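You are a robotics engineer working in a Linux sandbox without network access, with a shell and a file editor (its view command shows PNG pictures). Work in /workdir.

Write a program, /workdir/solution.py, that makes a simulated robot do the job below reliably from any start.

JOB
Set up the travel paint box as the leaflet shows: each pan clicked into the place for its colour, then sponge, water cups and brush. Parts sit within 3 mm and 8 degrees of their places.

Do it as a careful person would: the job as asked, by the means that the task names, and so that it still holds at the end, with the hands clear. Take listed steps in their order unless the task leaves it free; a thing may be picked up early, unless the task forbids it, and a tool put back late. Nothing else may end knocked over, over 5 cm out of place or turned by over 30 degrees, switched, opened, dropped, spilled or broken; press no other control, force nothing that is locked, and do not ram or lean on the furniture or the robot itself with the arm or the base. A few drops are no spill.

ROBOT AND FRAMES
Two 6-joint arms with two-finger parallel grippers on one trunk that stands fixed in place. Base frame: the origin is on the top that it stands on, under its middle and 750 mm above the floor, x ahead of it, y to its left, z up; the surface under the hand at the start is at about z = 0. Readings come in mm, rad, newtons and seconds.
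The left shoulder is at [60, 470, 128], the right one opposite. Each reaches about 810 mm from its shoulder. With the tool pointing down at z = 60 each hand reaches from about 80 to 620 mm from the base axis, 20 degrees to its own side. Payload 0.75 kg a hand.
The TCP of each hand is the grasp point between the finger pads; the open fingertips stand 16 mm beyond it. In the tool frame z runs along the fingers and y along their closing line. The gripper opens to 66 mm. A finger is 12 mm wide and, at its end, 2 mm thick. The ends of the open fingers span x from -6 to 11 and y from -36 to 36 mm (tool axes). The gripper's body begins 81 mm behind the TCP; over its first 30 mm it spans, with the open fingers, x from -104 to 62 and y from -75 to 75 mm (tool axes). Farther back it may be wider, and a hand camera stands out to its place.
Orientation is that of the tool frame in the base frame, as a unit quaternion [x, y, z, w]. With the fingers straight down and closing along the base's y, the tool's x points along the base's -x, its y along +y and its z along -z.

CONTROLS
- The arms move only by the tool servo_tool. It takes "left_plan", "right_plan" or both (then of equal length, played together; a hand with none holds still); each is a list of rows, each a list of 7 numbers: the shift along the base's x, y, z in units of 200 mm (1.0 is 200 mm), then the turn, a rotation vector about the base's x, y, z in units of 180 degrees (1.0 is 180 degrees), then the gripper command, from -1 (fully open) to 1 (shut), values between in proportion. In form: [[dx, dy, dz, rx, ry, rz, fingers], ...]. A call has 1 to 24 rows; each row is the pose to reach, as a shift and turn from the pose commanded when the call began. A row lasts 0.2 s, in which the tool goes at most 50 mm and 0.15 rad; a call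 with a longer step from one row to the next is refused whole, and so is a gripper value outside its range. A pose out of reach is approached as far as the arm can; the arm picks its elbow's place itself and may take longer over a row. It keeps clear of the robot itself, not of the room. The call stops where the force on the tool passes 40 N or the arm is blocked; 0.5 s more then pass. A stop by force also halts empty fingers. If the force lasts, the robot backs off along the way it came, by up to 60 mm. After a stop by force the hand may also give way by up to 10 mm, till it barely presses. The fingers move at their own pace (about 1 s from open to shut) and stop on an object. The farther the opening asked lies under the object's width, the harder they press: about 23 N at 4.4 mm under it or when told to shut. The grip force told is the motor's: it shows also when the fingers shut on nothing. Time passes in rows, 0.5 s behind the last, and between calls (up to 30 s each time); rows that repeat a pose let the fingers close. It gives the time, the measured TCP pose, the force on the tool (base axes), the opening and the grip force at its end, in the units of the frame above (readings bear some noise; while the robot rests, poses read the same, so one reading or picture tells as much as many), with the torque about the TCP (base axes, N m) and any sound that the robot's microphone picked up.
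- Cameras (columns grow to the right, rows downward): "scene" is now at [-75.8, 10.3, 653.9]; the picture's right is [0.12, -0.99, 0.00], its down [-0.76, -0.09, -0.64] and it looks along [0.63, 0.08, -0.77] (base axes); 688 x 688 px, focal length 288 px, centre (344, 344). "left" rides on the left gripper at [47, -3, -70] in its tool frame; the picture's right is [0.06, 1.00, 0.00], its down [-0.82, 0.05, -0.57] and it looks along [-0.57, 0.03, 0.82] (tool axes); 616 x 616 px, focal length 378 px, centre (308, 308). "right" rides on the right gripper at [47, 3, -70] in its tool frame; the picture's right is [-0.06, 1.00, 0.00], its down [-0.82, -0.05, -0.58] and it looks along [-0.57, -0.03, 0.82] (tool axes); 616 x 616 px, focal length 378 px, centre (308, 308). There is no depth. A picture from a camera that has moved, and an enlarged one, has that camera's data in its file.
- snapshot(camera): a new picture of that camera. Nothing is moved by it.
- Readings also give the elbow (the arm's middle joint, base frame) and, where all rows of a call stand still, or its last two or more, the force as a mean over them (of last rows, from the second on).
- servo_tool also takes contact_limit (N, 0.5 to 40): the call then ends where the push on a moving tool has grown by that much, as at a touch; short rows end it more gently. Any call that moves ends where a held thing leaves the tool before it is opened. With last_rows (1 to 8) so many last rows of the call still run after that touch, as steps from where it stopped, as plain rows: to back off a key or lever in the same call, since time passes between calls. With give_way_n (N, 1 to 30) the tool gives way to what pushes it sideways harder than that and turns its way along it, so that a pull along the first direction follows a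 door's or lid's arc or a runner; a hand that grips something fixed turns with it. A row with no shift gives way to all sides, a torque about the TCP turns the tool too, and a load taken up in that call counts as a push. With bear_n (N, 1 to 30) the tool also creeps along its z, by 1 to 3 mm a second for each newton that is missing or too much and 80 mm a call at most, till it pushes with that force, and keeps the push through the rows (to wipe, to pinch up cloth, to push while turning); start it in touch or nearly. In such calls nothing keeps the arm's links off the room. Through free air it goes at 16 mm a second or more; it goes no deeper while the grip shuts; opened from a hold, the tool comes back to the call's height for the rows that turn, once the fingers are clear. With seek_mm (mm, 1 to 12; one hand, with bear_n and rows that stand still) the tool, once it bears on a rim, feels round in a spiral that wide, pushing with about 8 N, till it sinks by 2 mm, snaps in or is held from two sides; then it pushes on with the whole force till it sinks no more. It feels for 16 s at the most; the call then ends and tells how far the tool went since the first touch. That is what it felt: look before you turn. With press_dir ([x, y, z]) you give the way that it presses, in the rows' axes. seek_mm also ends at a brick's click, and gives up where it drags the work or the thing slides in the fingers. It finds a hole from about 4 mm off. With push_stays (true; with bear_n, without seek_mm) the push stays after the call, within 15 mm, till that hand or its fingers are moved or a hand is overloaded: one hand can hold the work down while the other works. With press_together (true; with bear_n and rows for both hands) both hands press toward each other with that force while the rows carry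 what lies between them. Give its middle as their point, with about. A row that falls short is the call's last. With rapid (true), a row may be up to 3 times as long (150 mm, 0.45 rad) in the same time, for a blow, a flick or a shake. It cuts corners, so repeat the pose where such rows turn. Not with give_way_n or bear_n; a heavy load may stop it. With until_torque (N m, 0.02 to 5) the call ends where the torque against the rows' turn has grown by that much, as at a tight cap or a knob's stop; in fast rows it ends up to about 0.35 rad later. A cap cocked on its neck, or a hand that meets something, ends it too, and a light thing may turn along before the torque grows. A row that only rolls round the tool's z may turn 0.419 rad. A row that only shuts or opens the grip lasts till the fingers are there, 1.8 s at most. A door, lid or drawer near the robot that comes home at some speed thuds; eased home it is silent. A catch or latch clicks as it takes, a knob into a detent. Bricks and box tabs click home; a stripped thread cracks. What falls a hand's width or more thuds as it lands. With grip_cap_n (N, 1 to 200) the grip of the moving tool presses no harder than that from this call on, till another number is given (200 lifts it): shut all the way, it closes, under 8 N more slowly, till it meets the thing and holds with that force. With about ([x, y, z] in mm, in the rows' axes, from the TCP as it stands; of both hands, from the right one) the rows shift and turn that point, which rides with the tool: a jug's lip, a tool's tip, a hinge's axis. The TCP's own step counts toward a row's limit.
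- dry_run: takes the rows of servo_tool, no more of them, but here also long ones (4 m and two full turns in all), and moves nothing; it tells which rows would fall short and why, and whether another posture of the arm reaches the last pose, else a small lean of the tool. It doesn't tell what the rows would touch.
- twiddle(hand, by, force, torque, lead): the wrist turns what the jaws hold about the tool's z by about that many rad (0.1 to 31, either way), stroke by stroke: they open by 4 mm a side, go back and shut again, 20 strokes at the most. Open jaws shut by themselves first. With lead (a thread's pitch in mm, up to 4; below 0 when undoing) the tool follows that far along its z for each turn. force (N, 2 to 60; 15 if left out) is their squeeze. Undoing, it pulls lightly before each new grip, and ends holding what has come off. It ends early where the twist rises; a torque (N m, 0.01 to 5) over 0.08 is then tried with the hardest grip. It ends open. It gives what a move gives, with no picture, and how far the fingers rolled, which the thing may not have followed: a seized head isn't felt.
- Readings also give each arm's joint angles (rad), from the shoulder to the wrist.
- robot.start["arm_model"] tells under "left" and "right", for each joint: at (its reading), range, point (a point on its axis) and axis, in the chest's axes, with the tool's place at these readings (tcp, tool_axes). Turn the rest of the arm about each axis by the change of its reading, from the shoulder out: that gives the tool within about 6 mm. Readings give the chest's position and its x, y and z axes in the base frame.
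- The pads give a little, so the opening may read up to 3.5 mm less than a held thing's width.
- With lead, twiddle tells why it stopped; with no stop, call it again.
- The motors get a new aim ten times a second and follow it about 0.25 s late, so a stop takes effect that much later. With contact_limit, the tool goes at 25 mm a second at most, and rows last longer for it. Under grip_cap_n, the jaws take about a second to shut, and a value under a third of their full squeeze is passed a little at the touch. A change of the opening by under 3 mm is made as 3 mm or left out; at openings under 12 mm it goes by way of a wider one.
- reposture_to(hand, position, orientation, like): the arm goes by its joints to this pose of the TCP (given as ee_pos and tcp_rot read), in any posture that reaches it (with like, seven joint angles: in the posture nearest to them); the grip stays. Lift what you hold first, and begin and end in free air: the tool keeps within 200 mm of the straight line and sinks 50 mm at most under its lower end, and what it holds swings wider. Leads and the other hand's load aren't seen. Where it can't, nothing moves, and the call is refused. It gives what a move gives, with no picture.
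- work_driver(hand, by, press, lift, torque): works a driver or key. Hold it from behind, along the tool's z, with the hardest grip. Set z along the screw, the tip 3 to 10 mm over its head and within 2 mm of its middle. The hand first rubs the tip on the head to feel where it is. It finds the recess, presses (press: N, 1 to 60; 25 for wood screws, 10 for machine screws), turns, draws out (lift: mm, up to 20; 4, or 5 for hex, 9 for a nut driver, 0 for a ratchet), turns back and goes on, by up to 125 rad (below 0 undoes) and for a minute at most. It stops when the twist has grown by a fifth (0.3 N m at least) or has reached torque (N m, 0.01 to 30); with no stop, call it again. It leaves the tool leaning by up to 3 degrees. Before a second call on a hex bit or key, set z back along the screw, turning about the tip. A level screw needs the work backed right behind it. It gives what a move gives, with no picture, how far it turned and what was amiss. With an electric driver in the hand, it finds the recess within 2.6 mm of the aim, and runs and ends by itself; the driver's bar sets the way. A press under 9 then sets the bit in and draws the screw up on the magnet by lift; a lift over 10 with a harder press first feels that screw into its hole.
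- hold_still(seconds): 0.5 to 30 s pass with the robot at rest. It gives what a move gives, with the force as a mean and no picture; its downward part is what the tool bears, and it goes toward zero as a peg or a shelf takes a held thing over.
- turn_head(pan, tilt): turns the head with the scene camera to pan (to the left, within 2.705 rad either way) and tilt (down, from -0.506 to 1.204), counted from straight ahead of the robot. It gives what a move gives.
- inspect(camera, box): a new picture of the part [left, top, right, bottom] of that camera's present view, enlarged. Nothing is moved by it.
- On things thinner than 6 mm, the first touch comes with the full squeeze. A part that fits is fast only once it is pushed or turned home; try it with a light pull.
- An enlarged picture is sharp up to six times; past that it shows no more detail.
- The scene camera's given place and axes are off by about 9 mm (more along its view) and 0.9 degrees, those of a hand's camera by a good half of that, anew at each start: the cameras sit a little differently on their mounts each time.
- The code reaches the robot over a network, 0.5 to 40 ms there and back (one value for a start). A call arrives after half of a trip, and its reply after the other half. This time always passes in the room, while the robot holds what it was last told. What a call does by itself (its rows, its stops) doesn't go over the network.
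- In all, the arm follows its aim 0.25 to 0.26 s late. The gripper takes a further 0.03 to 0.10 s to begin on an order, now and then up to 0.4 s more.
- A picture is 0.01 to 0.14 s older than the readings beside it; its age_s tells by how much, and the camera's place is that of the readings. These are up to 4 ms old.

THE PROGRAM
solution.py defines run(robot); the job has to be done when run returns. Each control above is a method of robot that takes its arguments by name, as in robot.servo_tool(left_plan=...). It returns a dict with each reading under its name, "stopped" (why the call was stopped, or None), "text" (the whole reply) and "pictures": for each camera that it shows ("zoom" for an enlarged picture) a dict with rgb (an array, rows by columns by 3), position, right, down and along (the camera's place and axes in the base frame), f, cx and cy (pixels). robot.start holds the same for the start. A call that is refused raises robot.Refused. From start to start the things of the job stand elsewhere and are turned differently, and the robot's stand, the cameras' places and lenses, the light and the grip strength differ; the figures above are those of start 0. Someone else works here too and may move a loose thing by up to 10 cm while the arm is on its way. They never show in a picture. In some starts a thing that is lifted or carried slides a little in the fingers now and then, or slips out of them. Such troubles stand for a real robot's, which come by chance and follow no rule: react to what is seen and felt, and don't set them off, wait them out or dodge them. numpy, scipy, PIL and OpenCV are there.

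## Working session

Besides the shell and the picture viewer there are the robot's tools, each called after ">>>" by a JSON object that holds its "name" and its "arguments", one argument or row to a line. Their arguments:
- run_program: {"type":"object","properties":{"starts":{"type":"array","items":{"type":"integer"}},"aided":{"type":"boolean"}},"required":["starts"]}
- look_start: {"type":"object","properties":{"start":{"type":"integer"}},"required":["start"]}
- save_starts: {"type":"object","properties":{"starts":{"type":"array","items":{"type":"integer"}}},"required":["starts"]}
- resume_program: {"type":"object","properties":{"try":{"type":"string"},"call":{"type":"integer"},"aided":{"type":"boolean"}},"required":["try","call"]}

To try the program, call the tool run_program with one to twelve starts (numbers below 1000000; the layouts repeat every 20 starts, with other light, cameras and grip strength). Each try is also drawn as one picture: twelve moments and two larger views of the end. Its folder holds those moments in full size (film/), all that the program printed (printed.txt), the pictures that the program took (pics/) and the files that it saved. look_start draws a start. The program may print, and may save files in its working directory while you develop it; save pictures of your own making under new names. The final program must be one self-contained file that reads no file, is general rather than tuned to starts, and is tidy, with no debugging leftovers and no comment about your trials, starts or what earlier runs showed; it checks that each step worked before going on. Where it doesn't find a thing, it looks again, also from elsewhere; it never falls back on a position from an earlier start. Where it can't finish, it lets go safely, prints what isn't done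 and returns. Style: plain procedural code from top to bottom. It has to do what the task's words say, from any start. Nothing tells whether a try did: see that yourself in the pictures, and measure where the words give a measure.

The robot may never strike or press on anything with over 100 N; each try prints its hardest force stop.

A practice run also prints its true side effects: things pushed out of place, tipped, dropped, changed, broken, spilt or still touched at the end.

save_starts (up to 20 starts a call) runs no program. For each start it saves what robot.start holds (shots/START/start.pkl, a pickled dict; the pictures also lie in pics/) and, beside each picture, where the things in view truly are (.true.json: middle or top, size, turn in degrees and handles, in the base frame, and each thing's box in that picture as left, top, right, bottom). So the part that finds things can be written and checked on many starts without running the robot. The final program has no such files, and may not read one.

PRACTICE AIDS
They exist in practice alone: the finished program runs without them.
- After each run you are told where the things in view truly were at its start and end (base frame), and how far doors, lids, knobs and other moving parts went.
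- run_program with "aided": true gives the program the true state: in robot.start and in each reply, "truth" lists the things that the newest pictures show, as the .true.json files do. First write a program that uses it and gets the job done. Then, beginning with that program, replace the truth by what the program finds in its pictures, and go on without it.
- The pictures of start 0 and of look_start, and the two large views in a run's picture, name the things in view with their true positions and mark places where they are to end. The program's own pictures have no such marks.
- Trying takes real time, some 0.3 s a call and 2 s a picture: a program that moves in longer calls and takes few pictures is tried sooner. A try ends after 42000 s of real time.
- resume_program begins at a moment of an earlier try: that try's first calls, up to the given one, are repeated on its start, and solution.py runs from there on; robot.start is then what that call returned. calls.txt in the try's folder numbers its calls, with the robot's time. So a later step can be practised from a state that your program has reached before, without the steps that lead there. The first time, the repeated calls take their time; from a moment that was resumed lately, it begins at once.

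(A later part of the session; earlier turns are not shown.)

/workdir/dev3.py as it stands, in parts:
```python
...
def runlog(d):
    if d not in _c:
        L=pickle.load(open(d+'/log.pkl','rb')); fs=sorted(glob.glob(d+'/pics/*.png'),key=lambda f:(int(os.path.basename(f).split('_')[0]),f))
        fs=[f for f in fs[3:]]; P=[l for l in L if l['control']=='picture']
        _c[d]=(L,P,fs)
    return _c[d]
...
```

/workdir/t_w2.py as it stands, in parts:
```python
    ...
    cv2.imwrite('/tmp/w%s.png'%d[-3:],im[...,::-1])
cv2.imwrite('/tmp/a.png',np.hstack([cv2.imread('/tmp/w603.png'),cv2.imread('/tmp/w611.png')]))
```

>>> {"name": "run_program", "arguments": {
  "starts": [710,711,712,713,714,715,716,717,718,719]
}}

```text
start 710: the program ran to its end; ended at 880 s after 445 calls; force stops 0; side effects: none; picture: runs/050_start710/film.png
truly, at the start (base frame, mm): firm sponge block middle [420.0, 248.0, 23.0], turned 91.0 degrees; small water cup middle [343.0, -64.0, 27.0], turned -174.0 degrees; small water cup middle [306.0, -169.0, 27.0], turned 7.0 degrees; short travel brush middle [466.0, -122.0, 28.0], turned -90.0 degrees; white full pan middle [186.0, 37.0, 15.0], turned 56.0 degrees; yellow full pan middle [433.0, 379.0, 19.0], turned 137.0 degrees; orange full pan middle [394.0, -243.0, 10.0], turned 86.0 degrees; red full pan middle [452.0, 294.0, 19.0], turned -135.0 degrees; pink full pan middle [334.0, 332.0, 19.0], turned -116.0 degrees; purple full pan middle [207.0, -159.0, 19.0], turned 38.0 degrees; blue full pan middle [277.0, 251.0, 19.0], turned 155.0 degrees; teal full pan middle [299.0, -95.0, 19.0], turned -8.0 degrees; green full pan middle [204.0, 112.0, 19.0], turned -16.0 degrees; brown full pan middle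 [393.0, 313.0, 19.0], turned 5.0 degrees; grey full pan middle [199.0, 284.0, 19.0], turned -4.0 degrees; black full pan middle [224.0, -80.0, 19.0], turned 46.0 degrees
truly, at the end (base frame, mm): firm sponge block middle [291.0, 185.0, 25.0], turned 90.0 degrees; small water cup middle [320.0, -3.0, 30.0], turned -151.0 degrees; small water cup middle [265.0, -3.0, 30.0], turned 48.0 degrees; short travel brush middle [292.0, 92.0, 30.0], turned -90.0 degrees; white full pan middle [319.0, 152.0, 21.0], turned -89.0 degrees; yellow full pan middle [319.0, 129.0, 21.0], turned 90.0 degrees; orange full pan middle [319.0, 106.0, 21.0], turned -90.0 degrees; red full pan middle [319.0, 83.0, 21.0], turned 90.0 degrees; pink full pan middle [319.0, 60.0, 21.0], turned 90.0 degrees; purple full pan middle [319.0, 38.0, 21.0], turned 91.0 degrees; blue full pan middle [265.0, 151.0, 21.0], turned 90.0 degrees; teal full pan middle [265.0, 129.0, 21.0], turned 90.0 degrees; green full pan middle [265.0, 106.0, 21.0], turned -90.0 degrees; brown full pan middle [265.0, 83.0, 21.0], turned 91.0 degrees; grey full pan middle [265.0, 60.0, 21.0], turned -90.0 degrees; black full pan middle [265.0, 37.0, 21.0], turned 90.0 degrees
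The paint box is set up.

start 711: the program ran to its end; ended at 1042 s after 496 calls; force stops 0; side effects: none; picture: runs/050_start711/film.png
truly, at the start (base frame, mm): firm sponge block middle [465.0, 263.0, 23.0], turned -40.0 degrees; small water cup middle [353.0, -77.0, 27.0], turned 71.0 degrees; small water cup middle [419.0, -146.0, 27.0], turned -14.0 degrees; short travel brush middle [466.0, -122.0, 28.0], turned -90.0 degrees; white full pan middle [503.0, -167.0, 19.0], turned -70.0 degrees; yellow full pan middle [208.0, 295.0, 19.0], turned -133.0 degrees; orange full pan middle [207.0, -203.0, 19.0], turned -103.0 degrees; red full pan middle [266.0, 372.0, 19.0], turned 2.0 degrees; pink full pan middle [170.0, 374.0, 10.0], turned 32.0 degrees; purple full pan middle [194.0, -90.0, 19.0], turned -81.0 degrees; blue full pan middle [461.0, 345.0, 19.0], turned 5.0 degrees; teal full pan middle [275.0, -137.0, 19.0], turned 85.0 degrees; green full pan middle [318.0, -202.0, 19.0], turned 178.0 degrees; brown full pan middle [410.0, 412.0, 6.0], turned 80.0 degrees; grey full pan middle [417.0, 330.0, 19.0], turned -178.0 degrees; black full pan middle [433.0, -232.0, 12.0], turned 0.0 degrees
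truly, at the end (base frame, mm): firm sponge block middle [293.0, 186.0, 25.0], turned 90.0 degrees; small water cup middle [266.0, -2.0, 30.0], turned 136.0 degrees; small water cup middle [320.0, -1.0, 30.0], turned 17.0 degrees; short travel brush middle [294.0, 93.0, 31.0], turned -90.0 degrees; white full pan middle [320.0, 152.0, 21.0], turned 90.0 degrees; yellow full pan middle [320.0, 130.0, 21.0], turned -90.0 degrees; orange full pan middle [320.0, 107.0, 21.0], turned 90.0 degrees; red full pan middle [320.0, 84.0, 21.0], turned 89.0 degrees; pink full pan middle [320.0, 61.0, 21.0], turned 90.0 degrees; purple full pan middle [320.0, 38.0, 21.0], turned 90.0 degrees; blue full pan middle [266.0, 152.0, 21.0], turned 90.0 degrees; teal full pan middle [266.0, 130.0, 21.0], turned -90.0 degrees; green full pan middle [266.0, 107.0, 21.0], turned 90.0 degrees; brown full pan middle [266.0, 84.0, 21.0], turned -90.0 degrees; grey full pan middle [266.0, 61.0, 21.0], turned 90.0 degrees; black full pan middle [266.0, 38.0, 21.0], turned 90.0 degrees
The paint box is set up.

start 712: the program ran to its end; ended at 1060 s after 508 calls; force stops 0; side effects: none; picture: runs/050_start712/film.png
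truly, at the start (base frame, mm): firm sponge block middle [206.0, 315.0, 19.0], turned 165.0 degrees; small water cup middle [259.0, -205.0, 27.0], turned 84.0 degrees; small water cup middle [414.0, -336.0, 20.0], turned 65.0 degrees; short travel brush middle [467.0, -222.0, 28.0], turned -90.0 degrees; white full pan middle [195.0, -243.0, 19.0], turned 96.0 degrees; yellow full pan middle [396.0, 274.0, 19.0], turned -73.0 degrees; orange full pan middle [328.0, -195.0, 19.0], turned -107.0 degrees; red full pan middle [280.0, 319.0, 10.0], turned 130.0 degrees; pink full pan middle [420.0, 142.0, 19.0], turned 49.0 degrees; purple full pan middle [181.0, 55.0, 13.0], turned 88.0 degrees; blue full pan middle [309.0, 192.0, 19.0], turned -154.0 degrees; teal full pan middle [208.0, -345.0, 10.0], turned 104.0 degrees; green full pan middle [201.0, -46.0, 19.0], turned 41.0 degrees; brown full pan middle [198.0, 223.0, 19.0], turned 38.0 degrees; grey full pan middle [468.0, 141.0, 19.0], turned 10.0 degrees; black full pan middle [409.0, -206.0, 19.0], turned -53.0 degrees
truly, at the end (base frame, mm): firm sponge block middle [291.0, 86.0, 25.0], turned -90.0 degrees; small water cup middle [265.0, -102.0, 30.0], turned 92.0 degrees; small water cup middle [319.0, -101.0, 30.0], turned -153.0 degrees; short travel brush middle [293.0, -5.0, 30.0], turned -90.0 degrees; white full pan middle [319.0, 53.0, 21.0], turned -90.0 degrees; yellow full pan middle [319.0, 30.0, 21.0], turned -90.0 degrees; orange full pan middle [319.0, 7.0, 21.0], turned -90.0 degrees; red full pan middle [319.0, -16.0, 21.0], turned 90.0 degrees; pink full pan middle [319.0, -39.0, 21.0], turned -89.0 degrees; purple full pan middle [319.0, -61.0, 21.0], turned 90.0 degrees; blue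 full pan middle [265.0, 52.0, 21.0], turned 90.0 degrees; teal full pan middle [265.0, 30.0, 21.0], turned -90.0 degrees; green full pan middle [265.0, 7.0, 21.0], turned 90.0 degrees; brown full pan middle [265.0, -16.0, 21.0], turned 90.0 degrees; grey full pan middle [265.0, -39.0, 21.0], turned -90.0 degrees; black full pan middle [265.0, -62.0, 21.0], turned -90.0 degrees
The paint box is set up.

start 713: the program ran to its end; ended at 1025 s after 487 calls; force stops 0; side effects: none; picture: runs/050_start713/film.png
truly, at the start (base frame, mm): firm sponge block middle [463.0, 356.0, 23.0], turned -176.0 degrees; small water cup middle [213.0, -70.0, 27.0], turned 141.0 degrees; small water cup middle [327.0, -234.0, 21.0], turned -165.0 degrees; short travel brush middle [466.0, -122.0, 28.0], turned -90.0 degrees; white full pan middle [360.0, -151.0, 19.0], turned 115.0 degrees; yellow full pan middle [413.0, 294.0, 19.0], turned -158.0 degrees; orange full pan middle [229.0, -235.0, 6.0], turned -98.0 degrees; red full pan middle [333.0, 411.0, 13.0], turned 49.0 degrees; pink full pan middle [318.0, 248.0, 19.0], turned -110.0 degrees; purple full pan middle [177.0, 165.0, 10.0], turned -146.0 degrees; blue full pan middle [399.0, 234.0, 19.0], turned -65.0 degrees; teal full pan middle [542.0, -183.0, 19.0], turned -33.0 degrees; green full pan middle [307.0, -160.0, 19.0], turned -21.0 degrees; brown full pan middle [408.0, 399.0, 19.0], turned -125.0 degrees; grey full pan middle [391.0, 341.0, 19.0], turned 56.0 degrees; black full pan middle [173.0, -204.0, 10.0], turned 32.0 degrees
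truly, at the end (base frame, mm): firm sponge block middle [293.0, 186.0, 25.0], turned -90.0 degrees; small water cup middle [319.0, -1.0, 30.0], turned 127.0 degrees; small water cup middle [264.0, -1.0, 30.0], turned -4.0 degrees; short travel brush middle [293.0, 96.0, 30.0], turned -91.0 degrees; white full pan middle [320.0, 152.0, 21.0], turned 90.0 degrees; yellow full pan middle [320.0, 130.0, 21.0], turned 90.0 degrees; orange full pan middle [319.0, 107.0, 21.0], turned -90.0 degrees; red full pan middle [319.0, 84.0, 21.0], turned 90.0 degrees; pink full pan middle [319.0, 61.0, 21.0], turned -90.0 degrees; purple full pan middle [319.0, 38.0, 21.0], turned 90.0 degrees; blue full pan middle [266.0, 153.0, 21.0], turned -90.0 degrees; teal full pan middle [266.0, 130.0, 21.0], turned 90.0 degrees; green full pan middle [265.0, 107.0, 21.0], turned 90.0 degrees; brown full pan middle [265.0, 84.0, 21.0], turned -90.0 degrees; grey full pan middle [265.0, 62.0, 21.0], turned -90.0 degrees; black full pan middle [265.0, 39.0, 21.0], turned -91.0 degrees
The paint box is set up.

start 714: the program ran to its end; ended at 976 s after 479 calls; force stops 0; side effects: none; picture: runs/050_start714/film.png
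truly, at the start (base frame, mm): firm sponge block middle [174.0, 301.0, 8.0], turned 156.0 degrees; small water cup middle [408.0, -171.0, 27.0], turned -23.0 degrees; small water cup middle [260.0, -304.0, 27.0], turned -25.0 degrees; short travel brush middle [466.0, -222.0, 28.0], turned -90.0 degrees; white full pan middle [234.0, -166.0, 19.0], turned -27.0 degrees; yellow full pan middle [335.0, 240.0, 19.0], turned -174.0 degrees; orange full pan middle [526.0, -250.0, 19.0], turned -36.0 degrees; red full pan middle [423.0, 243.0, 19.0], turned 57.0 degrees; pink full pan middle [323.0, 152.0, 19.0], turned -119.0 degrees; purple full pan middle [281.0, -177.0, 19.0], turned 35.0 degrees; blue full pan middle [170.0, 77.0, 6.0], turned -64.0 degrees; teal full pan middle [181.0, -177.0, 13.0], turned 110.0 degrees; green full pan middle [205.0, -257.0, 19.0], turned -5.0 degrees; brown full pan middle [377.0, 295.0, 19.0], turned 85.0 degrees; grey full pan middle [199.0, 224.0, 19.0], turned -27.0 degrees; black full pan middle [419.0, -314.0, 19.0], turned 117.0 degrees
truly, at the end (base frame, mm): firm sponge block middle [291.0, 85.0, 25.0], turned 90.0 degrees; small water cup middle [264.0, -102.0, 30.0], turned 3.0 degrees; small water cup middle [318.0, -102.0, 30.0], turned -6.0 degrees; short travel brush middle [291.0, -6.0, 30.0], turned -90.0 degrees; white full pan middle [318.0, 51.0, 21.0], turned -91.0 degrees; yellow full pan middle [318.0, 29.0, 21.0], turned 91.0 degrees; orange full pan middle [318.0, 6.0, 21.0], turned 90.0 degrees; red full pan middle [318.0, -17.0, 21.0], turned -90.0 degrees; pink full pan middle [318.0, -40.0, 21.0], turned 90.0 degrees; purple full pan middle [318.0, -63.0, 21.0], turned -90.0 degrees; blue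 full pan middle [264.0, 51.0, 21.0], turned -90.0 degrees; teal full pan middle [264.0, 29.0, 21.0], turned -90.0 degrees; green full pan middle [264.0, 6.0, 21.0], turned 90.0 degrees; brown full pan middle [264.0, -17.0, 21.0], turned 90.0 degrees; grey full pan middle [264.0, -40.0, 21.0], turned -90.0 degrees; black full pan middle [264.0, -63.0, 21.0], turned 90.0 degrees
The paint box is set up.

start 715: the program ran to its end; ended at 882 s after 440 calls; force stops 0; side effects: none; picture: runs/050_start715/film.png
truly, at the start (base frame, mm): firm sponge block middle [349.0, 254.0, 23.0], turned 135.0 degrees; small water cup middle [321.0, -86.0, 27.0], turned -2.0 degrees; small water cup middle [299.0, -216.0, 27.0], turned 83.0 degrees; short travel brush middle [466.0, -122.0, 28.0], turned -90.0 degrees; white full pan middle [350.0, -206.0, 19.0], turned -25.0 degrees; yellow full pan middle [405.0, 319.0, 19.0], turned -52.0 degrees; orange full pan middle [506.0, -158.0, 19.0], turned -108.0 degrees; red full pan middle [460.0, 379.0, 19.0], turned 111.0 degrees; pink full pan middle [182.0, 21.0, 13.0], turned -88.0 degrees; purple full pan middle [201.0, -79.0, 19.0], turned -12.0 degrees; blue full pan middle [201.0, 246.0, 19.0], turned -91.0 degrees; teal full pan middle [401.0, -142.0, 19.0], turned -32.0 degrees; green full pan middle [421.0, -193.0, 19.0], turned 48.0 degrees; brown full pan middle [283.0, 237.0, 19.0], turned -169.0 degrees; grey full pan middle [452.0, 233.0, 19.0], turned 96.0 degrees; black full pan middle [187.0, -26.0, 16.0], turned 68.0 degrees
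truly, at the end (base frame, mm): firm sponge block middle [292.0, 186.0, 25.0], turned 90.0 degrees; small water cup middle [319.0, -1.0, 30.0], turned 22.0 degrees; small water cup middle [265.0, -1.0, 30.0], turned 94.0 degrees; short travel brush middle [293.0, 94.0, 30.0], turned -90.0 degrees; white full pan middle [319.0, 153.0, 21.0], turned 90.0 degrees; yellow full pan middle [319.0, 130.0, 21.0], turned -90.0 degrees; orange full pan middle [319.0, 107.0, 21.0], turned -90.0 degrees; red full pan middle [319.0, 84.0, 21.0], turned 90.0 degrees; pink full pan middle [319.0, 61.0, 21.0], turned -90.0 degrees; purple full pan middle [319.0, 39.0, 21.0], turned 90.0 degrees; blue full pan middle [265.0, 153.0, 21.0], turned -90.0 degrees; teal full pan middle [265.0, 130.0, 21.0], turned -90.0 degrees; green full pan middle [265.0, 107.0, 21.0], turned 90.0 degrees; brown full pan middle [265.0, 84.0, 21.0], turned -90.0 degrees; grey full pan middle [265.0, 61.0, 21.0], turned 90.0 degrees; black full pan middle [265.0, 39.0, 21.0], turned 90.0 degrees
The paint box is set up.

start 716: the program ran to its end; ended at 932 s after 464 calls; force stops 0; side effects: none; picture: runs/050_start716/film.png
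truly, at the start (base frame, mm): firm sponge block middle [333.0, 307.0, 20.0], turned -125.0 degrees; small water cup middle [509.0, -267.0, 27.0], turned -112.0 degrees; small water cup middle [152.0, -152.0, 17.0], turned -85.0 degrees; short travel brush middle [467.0, -222.0, 28.0], turned -90.0 degrees; white full pan middle [193.0, -60.0, 19.0], turned 119.0 degrees; yellow full pan middle [232.0, 241.0, 19.0], turned 145.0 degrees; orange full pan middle [396.0, -325.0, 16.0], turned 27.0 degrees; red full pan middle [421.0, 276.0, 19.0], turned 23.0 degrees; pink full pan middle [382.0, 223.0, 19.0], turned 47.0 degrees; purple full pan middle [226.0, -308.0, 19.0], turned 113.0 degrees; blue full pan middle [443.0, 130.0, 19.0], turned -61.0 degrees; teal full pan middle [322.0, -269.0, 19.0], turned -143.0 degrees; green full pan middle [405.0, -185.0, 19.0], turned 45.0 degrees; brown full pan middle [464.0, 237.0, 19.0], turned 11.0 degrees; grey full pan middle [320.0, 154.0, 19.0], turned 47.0 degrees; black full pan middle [224.0, -260.0, 19.0], turned 153.0 degrees
truly, at the end (base frame, mm): firm sponge block middle [293.0, 85.0, 25.0], turned -90.0 degrees; small water cup middle [265.0, -101.0, 30.0], turned -10.0 degrees; small water cup middle [319.0, -101.0, 30.0], turned -46.0 degrees; short travel brush middle [292.0, -5.0, 30.0], turned -90.0 degrees; white full pan middle [320.0, 53.0, 21.0], turned 89.0 degrees; yellow full pan middle [320.0, 30.0, 21.0], turned 90.0 degrees; orange full pan middle [319.0, 7.0, 21.0], turned -90.0 degrees; red full pan middle [319.0, -16.0, 21.0], turned -90.0 degrees; pink full pan middle [319.0, -39.0, 21.0], turned 90.0 degrees; purple full pan middle [319.0, -61.0, 21.0], turned 89.0 degrees;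 blue full pan middle [266.0, 53.0, 21.0], turned -90.0 degrees; teal full pan middle [266.0, 30.0, 21.0], turned -90.0 degrees; green full pan middle [265.0, 7.0, 21.0], turned 90.0 degrees; brown full pan middle [265.0, -16.0, 21.0], turned 89.0 degrees; grey full pan middle [265.0, -38.0, 21.0], turned 90.0 degrees; black full pan middle [265.0, -61.0, 21.0], turned 90.0 degrees
The paint box is set up.

start 717: the program ran to its end; ended at 1091 s after 527 calls; force stops 0; side effects: none; picture: runs/050_start717/film.png
truly, at the start (base frame, mm): firm sponge block middle [356.0, 375.0, 23.0], turned 166.0 degrees; small water cup middle [379.0, -123.0, 27.0], turned -142.0 degrees; small water cup middle [202.0, -180.0, 27.0], turned 78.0 degrees; short travel brush middle [466.0, -122.0, 28.0], turned -90.0 degrees; white full pan middle [259.0, -73.0, 19.0], turned 172.0 degrees; yellow full pan middle [170.0, 276.0, 10.0], turned -150.0 degrees; orange full pan middle [310.0, -142.0, 19.0], turned -162.0 degrees; red full pan middle [408.0, 346.0, 19.0], turned -57.0 degrees; pink full pan middle [506.0, 333.0, 19.0], turned -135.0 degrees; purple full pan middle [551.0, -184.0, 19.0], turned -141.0 degrees; blue full pan middle [411.0, 406.0, 15.0], turned -41.0 degrees; teal full pan middle [421.0, -213.0, 19.0], turned 93.0 degrees; green full pan middle [184.0, 91.0, 14.0], turned -89.0 degrees; brown full pan middle [214.0, 327.0, 19.0], turned -178.0 degrees; grey full pan middle [179.0, 177.0, 13.0], turned -114.0 degrees; black full pan middle [292.0, -206.0, 19.0], turned -37.0 degrees
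truly, at the end (base frame, mm): firm sponge block middle [291.0, 186.0, 25.0], turned -90.0 degrees; small water cup middle [264.0, -2.0, 30.0], turned -143.0 degrees; small water cup middle [318.0, -1.0, 30.0], turned 107.0 degrees; short travel brush middle [292.0, 93.0, 30.0], turned -90.0 degrees; white full pan middle [319.0, 153.0, 21.0], turned -90.0 degrees; yellow full pan middle [319.0, 130.0, 21.0], turned 90.0 degrees; orange full pan middle [319.0, 107.0, 21.0], turned 91.0 degrees; red full pan middle [319.0, 84.0, 21.0], turned -90.0 degrees; pink full pan middle [319.0, 61.0, 21.0], turned 89.0 degrees; purple full pan middle [319.0, 39.0, 21.0], turned -90.0 degrees; blue full pan middle [265.0, 153.0, 21.0], turned -90.0 degrees; teal full pan middle [265.0, 130.0, 21.0], turned -90.0 degrees; green full pan middle [265.0, 107.0, 21.0], turned -90.0 degrees; brown full pan middle [265.0, 84.0, 21.0], turned -90.0 degrees; grey full pan middle [265.0, 61.0, 21.0], turned -90.0 degrees; black full pan middle [265.0, 39.0, 21.0], turned 90.0 degrees
The paint box is set up.

start 718: the program ran to its end; ended at 1138 s after 563 calls; force stops 0; side effects: none; picture: runs/050_start718/film.png
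truly, at the start (base frame, mm): firm sponge block middle [461.0, 330.0, 23.0], turned -66.0 degrees; small water cup middle [378.0, -70.0, 27.0], turned -169.0 degrees; small water cup middle [414.0, -209.0, 27.0], turned -79.0 degrees; short travel brush middle [466.0, -122.0, 28.0], turned -90.0 degrees; white full pan middle [169.0, -17.0, 10.0], turned 17.0 degrees; yellow full pan middle [222.0, 383.0, 19.0], turned 28.0 degrees; orange full pan middle [220.0, -104.0, 19.0], turned -83.0 degrees; red full pan middle [296.0, 318.0, 19.0], turned 39.0 degrees; pink full pan middle [425.0, 278.0, 19.0], turned 114.0 degrees; purple full pan middle [302.0, -65.0, 19.0], turned -165.0 degrees; blue full pan middle [304.0, 239.0, 19.0], turned 80.0 degrees; teal full pan middle [196.0, -60.0, 19.0], turned 61.0 degrees; green full pan middle [162.0, 72.0, 6.0], turned 5.0 degrees; brown full pan middle [185.0, 292.0, 15.0], turned 72.0 degrees; grey full pan middle [194.0, 190.0, 19.0], turned -90.0 degrees; black full pan middle [196.0, -235.0, 10.0], turned 74.0 degrees
truly, at the end (base frame, mm): firm sponge block middle [290.0, 185.0, 25.0], turned 90.0 degrees; small water cup middle [317.0, -2.0, 30.0], turned -163.0 degrees; small water cup middle [263.0, -2.0, 30.0], turned -14.0 degrees; short travel brush middle [290.0, 95.0, 30.0], turned -90.0 degrees; white full pan middle [317.0, 152.0, 21.0], turned -90.0 degrees; yellow full pan middle [317.0, 129.0, 21.0], turned 90.0 degrees; orange full pan middle [317.0, 106.0, 21.0], turned -90.0 degrees; red full pan middle [317.0, 83.0, 21.0], turned 90.0 degrees; pink full pan middle [317.0, 60.0, 21.0], turned 90.0 degrees; purple full pan middle [317.0, 38.0, 21.0], turned -90.0 degrees; blue full pan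 middle [263.0, 152.0, 21.0], turned 90.0 degrees; teal full pan middle [263.0, 129.0, 21.0], turned 91.0 degrees; green full pan middle [263.0, 106.0, 21.0], turned -90.0 degrees; brown full pan middle [263.0, 83.0, 21.0], turned 90.0 degrees; grey full pan middle [263.0, 61.0, 21.0], turned -90.0 degrees; black full pan middle [263.0, 38.0, 21.0], turned 90.0 degrees
The paint box is set up.

start 719: the program ran to its end; ended at 1141 s after 556 calls; force stops 0; side effects: none; picture: runs/050_start719/film.png
truly, at the start (base frame, mm): firm sponge block middle [243.0, 423.0, 8.0], turned 145.0 degrees; small water cup middle [157.0, -90.0, 17.0], turned -87.0 degrees; small water cup middle [264.0, -111.0, 27.0], turned 170.0 degrees; short travel brush middle [466.0, -122.0, 28.0], turned -90.0 degrees; white full pan middle [210.0, -169.0, 19.0], turned -164.0 degrees; yellow full pan middle [180.0, 244.0, 13.0], turned 136.0 degrees; orange full pan middle [326.0, -73.0, 19.0], turned 134.0 degrees; red full pan middle [408.0, 333.0, 19.0], turned -116.0 degrees; pink full pan middle [330.0, 304.0, 19.0], turned 68.0 degrees; purple full pan middle [176.0, 1.0, 6.0], turned -90.0 degrees; blue full pan middle [183.0, 123.0, 13.0], turned 90.0 degrees; teal full pan middle [358.0, -245.0, 10.0], turned 113.0 degrees; green full pan middle [296.0, -235.0, 12.0], turned -8.0 degrees; brown full pan middle [177.0, 338.0, 10.0], turned -176.0 degrees; grey full pan middle [490.0, 335.0, 19.0], turned 74.0 degrees; black full pan middle [226.0, -240.0, 10.0], turned -87.0 degrees
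truly, at the end (base frame, mm): firm sponge block middle [293.0, 185.0, 25.0], turned 90.0 degrees; small water cup middle [321.0, -2.0, 30.0], turned 127.0 degrees; small water cup middle [266.0, -2.0, 30.0], turned 153.0 degrees; short travel brush middle [294.0, 93.0, 30.0], turned -90.0 degrees; white full pan middle [321.0, 152.0, 21.0], turned -90.0 degrees; yellow full pan middle [321.0, 129.0, 21.0], turned 90.0 degrees; orange full pan middle [320.0, 106.0, 21.0], turned -90.0 degrees; red full pan middle [320.0, 84.0, 21.0], turned -90.0 degrees; pink full pan middle [320.0, 61.0, 21.0], turned 90.0 degrees; purple full pan middle [320.0, 38.0, 21.0], turned -90.0 degrees; blue full pan middle [267.0, 152.0, 21.0], turned 90.0 degrees; teal full pan middle [267.0, 129.0, 21.0], turned 90.0 degrees; green full pan middle [266.0, 106.0, 21.0], turned -90.0 degrees; brown full pan middle [266.0, 84.0, 21.0], turned 90.0 degrees; grey full pan middle [266.0, 61.0, 21.0], turned -90.0 degrees; black full pan middle [266.0, 38.0, 21.0], turned 89.0 degrees
The paint box is set up.
```

```bash
cd /workdir && head -c 1500 runs/050_start718/calls.txt; echo; echo ......; cat runs/049*/calls.txt runs/050*/calls.txt | sed -E 's/[-0-9.]+/N/g' | cut -c1-140 | sort | uniq -c | sort -rn | head -30; ls runs/050_start718 runs/050_start718/film; for d in runs/049* runs/050*; do cmp -s $d/solution.py solution.py || echo differs $d; done
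```

```text
1 0.8 s reposture_to
2 3.7 s servo_tool
3 4.5 s reposture_to
4 5.2 s reposture_to
5 8.6 s servo_tool
6 9.3 s reposture_to
7 10.5 s turn_head
8 10.5 s snapshot
9 10.6 s inspect
10 10.6 s inspect
11 10.6 s inspect
12 10.7 s inspect
13 10.7 s inspect
14 10.7 s inspect
15 10.8 s inspect
16 10.8 s inspect
17 10.8 s inspect
18 10.9 s inspect
19 17.4 s servo_tool
20 22.4 s servo_tool
21 22.4 s snapshot
22 28.3 s servo_tool
23 28.3 s snapshot
24 34.2 s servo_tool
25 34.3 s snapshot
26 40.3 s servo_tool
27 41.4 s servo_tool
28 41.5 s snapshot
29 47.5 s servo_tool
30 47.5 s snapshot
31 53.8 s servo_tool
32 56.3 s servo_tool
33 56.4 s snapshot
34 60.5 s servo_tool
35 60.5 s snapshot
36 66.2 s servo_tool
37 66.2 s snapshot
38 71.7 s servo_tool
39 71.7 s snapshot
40 90.5 s servo_tool
41 91.8 s servo_tool
42 97.5 s servo_tool
43 102.9 s servo_tool
44 102.9 s snapshot
45 108.6 s servo_tool
46 108.6 s snapshot
47 113.5 s servo_tool
48 113.5 s snapshot
49 118.4 s servo_tool
50 118.5 s snapshot
51 124.8 s servo_tool
52 125.5 s servo_tool
53 125.5 s snapshot
54 130.9 s servo_tool
55 130.9 s snapshot
56 136.2 s servo_tool
57 136.2 s snapshot
58 141.1 s servo_tool
59 141.2 s snapshot
60 146.9 s servo_tool
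61 146.9 s snapshot
62 182.3 s servo_tool
63 184.2 s servo_tool
64 184.2 s snapshot
65 185.5 s servo_tool
66 187.8 s servo_tool
67 189.4 s servo_tool
68 191.3 s servo_tool
69 195.5 s servo_tool
70 195.5 s snapshot
71 197.6 s servo_tool
72 197.6 s snapshot
73 200.7 s servo_tool
74 201.4 s servo_t
......
   6999 N N s servo_tool
   2234 N N s snapshot
    362 N N s inspect
    124 N N s dry_run
     80 N N s reposture_to
     20 N N s turn_head
runs/050_start718:
calls.txt
film
film.png
pics
printed.txt
solution.py

runs/050_start718/film:
00_0s.png
01_34s.png
02_60s.png
03_109s.png
04_196s.png
05_249s.png
06_349s.png
07_436s.png
08_640s.png
09_883s.png
10_981s.png
11_1138s.png
```

View /workdir/runs/050_start718/film.png

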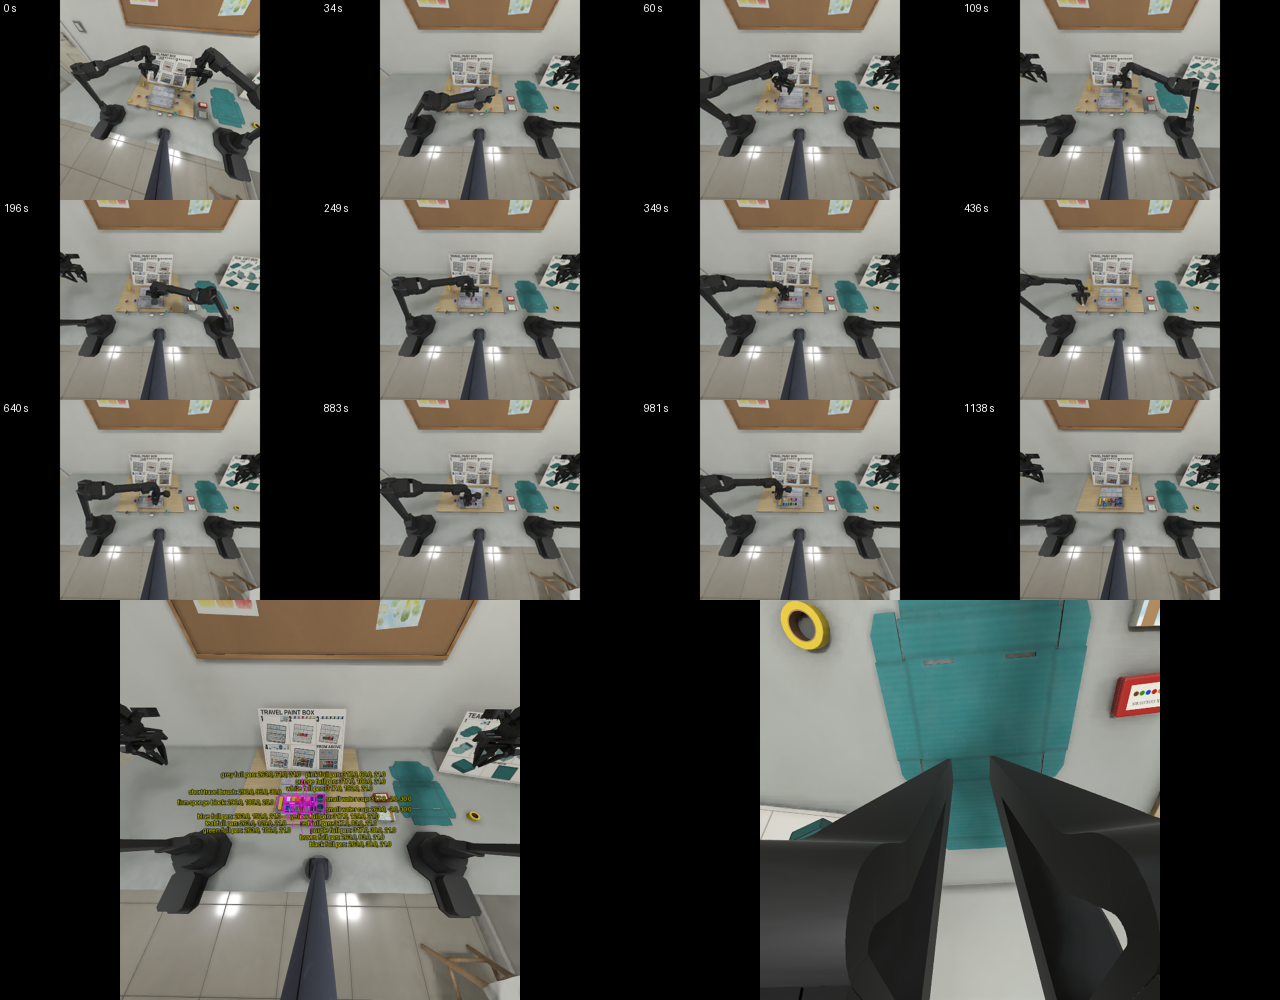

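```bash
cd /workdir && export OMP_NUM_THREADS=1 OPENBLAS_NUM_THREADS=1 && cat > t_fin.py <<'E'
import glob,os,cv2,numpy as np,itertools
tiles=[]
for d in sorted(glob.glob('runs/049*')+glob.glob('runs/050*')):
    C=[l.split() for l in open(d+'/calls.txt')]
    G=[(k,list(g)) for k,g in itertools.groupby(C,key=lambda c:c[3])]
    ins=[(int(g[0][0]),float(g[0][1]),len(g)) for k,g in G if k=='inspect']
    print(d[-3:],'reposture',sum(c[3]=='reposture_to' for c in C),'checks',[(a,n) for a,t,n in ins if n<5],'searches',[(a,round(t)) for a,t,n in ins[1:] if n>=5])
    fs=sorted(glob.glob(d+'/pics/*.png'),key=lambda f:int(os.path.basename(f).split('_')[0]))
    last=[f for f in fs if 'zoom' in f or 'scene' in f][-ins[-1][2]:]
    im=np.hstack([cv2.imread(f) for f in last]); im=cv2.resize(im,(400,int(400*im.shape[0]/im.shape[1])),interpolation=cv2.INTER_AREA)
    t=np.zeros((400,400,3),np.uint8); t[:im.shape[0]]=im; cv2.putText(t,d[-3:],(4,20),0,.7,(0,255,255),2); tiles.append(t)
cv2.imwrite('/tmp/a.png',np.vstack([np.hstack(tiles[i:i+5]) for i in range(0,20,5)]))
E
python t_fin.py
```

```text
700 reposture 4 checks [(391, 1), (419, 1), (455, 1), (498, 1)] searches []
701 reposture 4 checks [(380, 1), (409, 1), (443, 1), (482, 1)] searches []
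702 reposture 4 checks [(399, 1), (430, 1), (463, 1), (481, 1)] searches []
703 reposture 4 checks [(414, 1), (442, 1), (492, 1), (511, 1)] searches [(233, 517)]
704 reposture 4 checks [(423, 1), (451, 1), (483, 1), (501, 1)] searches []
705 reposture 4 checks [(402, 1), (432, 1), (464, 1), (487, 1)] searches [(195, 413)]
706 reposture 4 checks [(422, 1), (450, 1), (482, 1), (500, 1)] searches []
707 reposture 4 checks [(361, 1), (390, 1), (428, 1), (446, 1)] searches []
708 reposture 4 checks [(369, 1), (420, 1), (458, 1), (481, 1)] searches []
709 reposture 4 checks [(384, 1), (412, 1), (444, 1), (462, 1)] searches [(207, 476)]
710 reposture 4 checks [(350, 1), (378, 1), (411, 1), (445, 1)] searches [(415, 831)]
711 reposture 4 checks [(415, 1), (445, 1), (478, 1), (496, 1)] searches [(226, 504)]
712 reposture 4 checks [(425, 1), (457, 1), (490, 1), (508, 1)] searches [(103, 269), (235, 537)]
713 reposture 4 checks [(403, 1), (435, 1), (469, 1), (487, 1)] searches [(169, 373)]
714 reposture 4 checks [(369, 1), (429, 1), (461, 1), (479, 1)] searches []
715 reposture 4 checks [(358, 1), (389, 1), (421, 1), (440, 1)] searches []
716 reposture 4 checks [(347, 1), (379, 1), (436, 1), (459, 1)] searches []
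717 reposture 4 checks [(428, 1), (458, 1), (495, 1), (522, 1)] searches [(126, 305), (157, 383)]
718 reposture 4 checks [(447, 1), (480, 1), (513, 1), (563, 1)] searches [(264, 572)]
719 reposture 4 checks [(442, 1), (490, 1), (538, 1), (556, 1)] searches []
```

View /tmp/a.png

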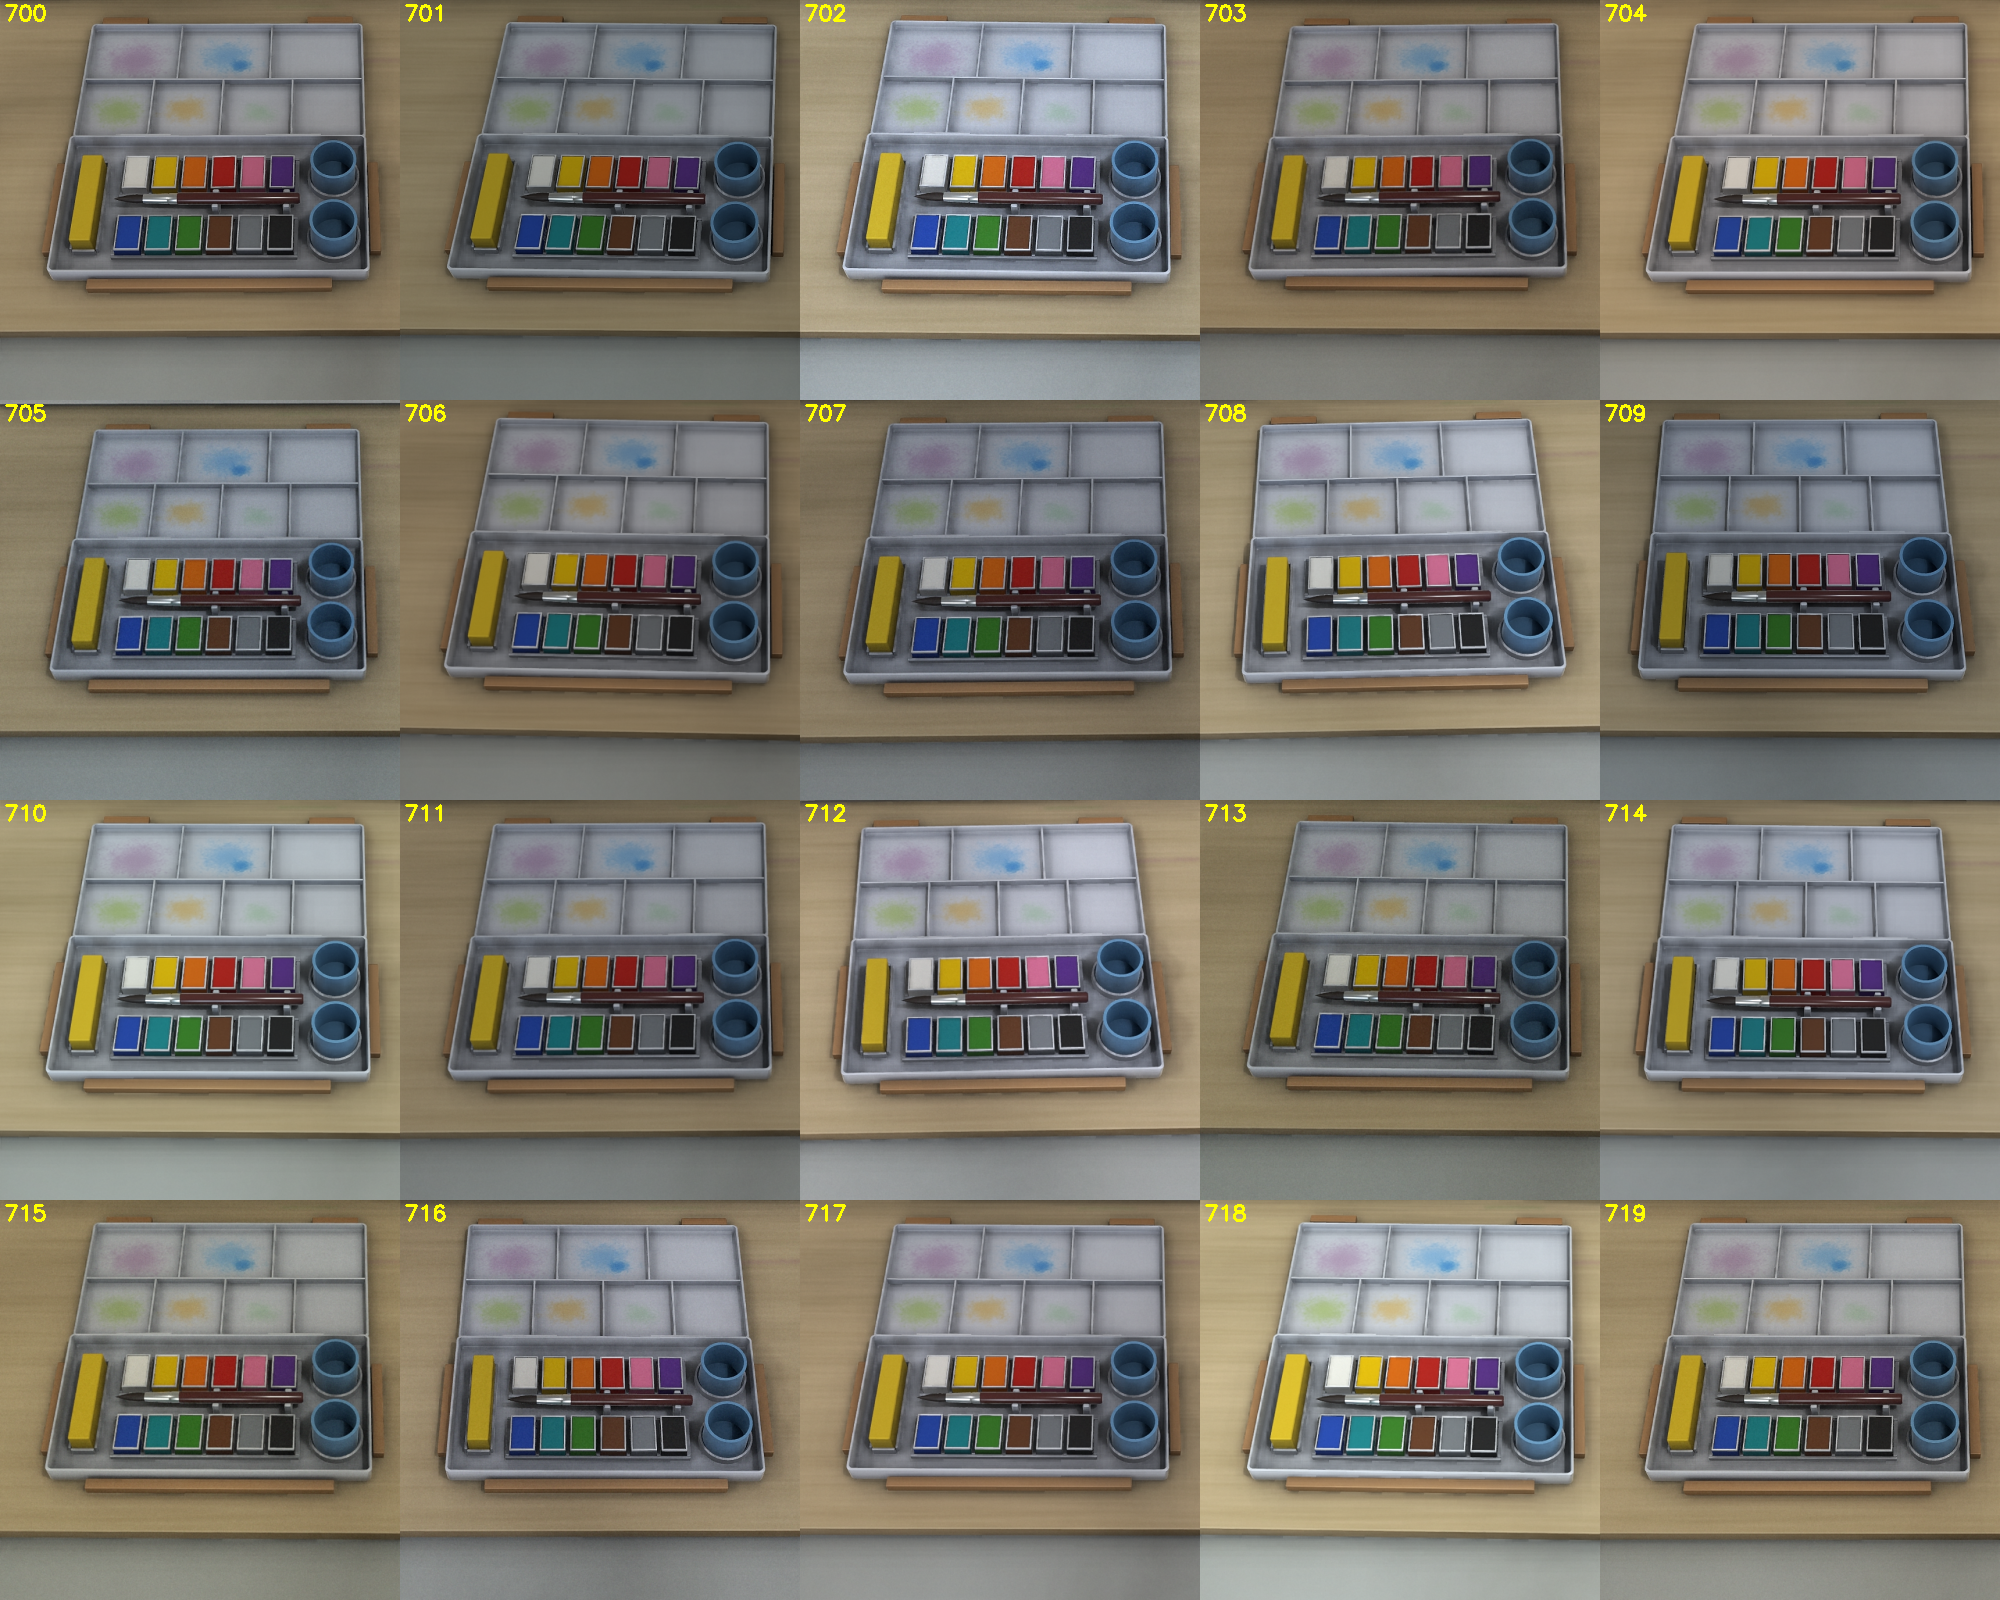

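```bash
cd /workdir && export OMP_NUM_THREADS=1 OPENBLAS_NUM_THREADS=1 && grep -h "stopped" runs/03*/trace.txt runs/04[0-8]*/trace.txt | sed -E 's/.*stopped//; s/[0-9]+/N/g' | cut -c1-110 | sort | uniq -c | sort -rn | head -12; cat > t_fin2.py <<'E'
import glob,os,cv2,numpy as np,itertools
rows=[];order=[]
for d in sorted(glob.glob('runs/049*')+glob.glob('runs/050*')):
    C=[l.split() for l in open(d+'/calls.txt')]
    P=[c for c in C if c[3] in('snapshot','inspect')]
    fs=sorted(glob.glob(d+'/pics/*.png'),key=lambda f:int(os.path.basename(f).split('_')[0]))[3:]
    assert len(P)==len(fs),(len(P),len(fs))
    idx={int(c[0]):i for i,c in enumerate(P)}
    ins=[(int(g[0][0]),len(g)) for g in (list(g) for k,g in itertools.groupby(C,key=lambda c:c[3]) if k=='inspect')]
    for a,n in ins[1:]:
        if n>=5:
            i=idx[a]; sel=[i-2,i-1,i+n]; t=[]
            for j in sel:
                im=cv2.resize(cv2.imread(fs[j]),(320,320),interpolation=cv2.INTER_AREA); cv2.putText(im,'%s c%s'%(d[-3:],P[j][0]),(4,18),0,.6,(0,255,255),2); t.append(im)
            rows.append(np.hstack(t))
    t=[cv2.resize(cv2.imread(fs[idx[a]]),(200,200),interpolation=cv2.INTER_AREA)[55:155] for a,n in ins if n<5][:3]; im=np.hstack(t); cv2.putText(im,d[-3:],(2,12),0,.45,(0,255,255),1); order.append(im)
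rows+=[0*rows[0]]*(len(rows)%2)
cv2.imwrite('/tmp/a.png',np.vstack([np.hstack(rows[i:i+2]) for i in range(0,len(rows),2)]))
cv2.imwrite('/tmp/b.png',np.vstack([np.hstack(order[i:i+2]) for i in range(0,20,2)]))
E
python t_fin2.py
```

```text
    660  None heard snap
      3  in row N (right hand): the held thing left the tool; the commanded pose is now the measured one heard None
      1  in row N (left hand): the held thing left the tool; the commanded pose is now the measured one heard None
```

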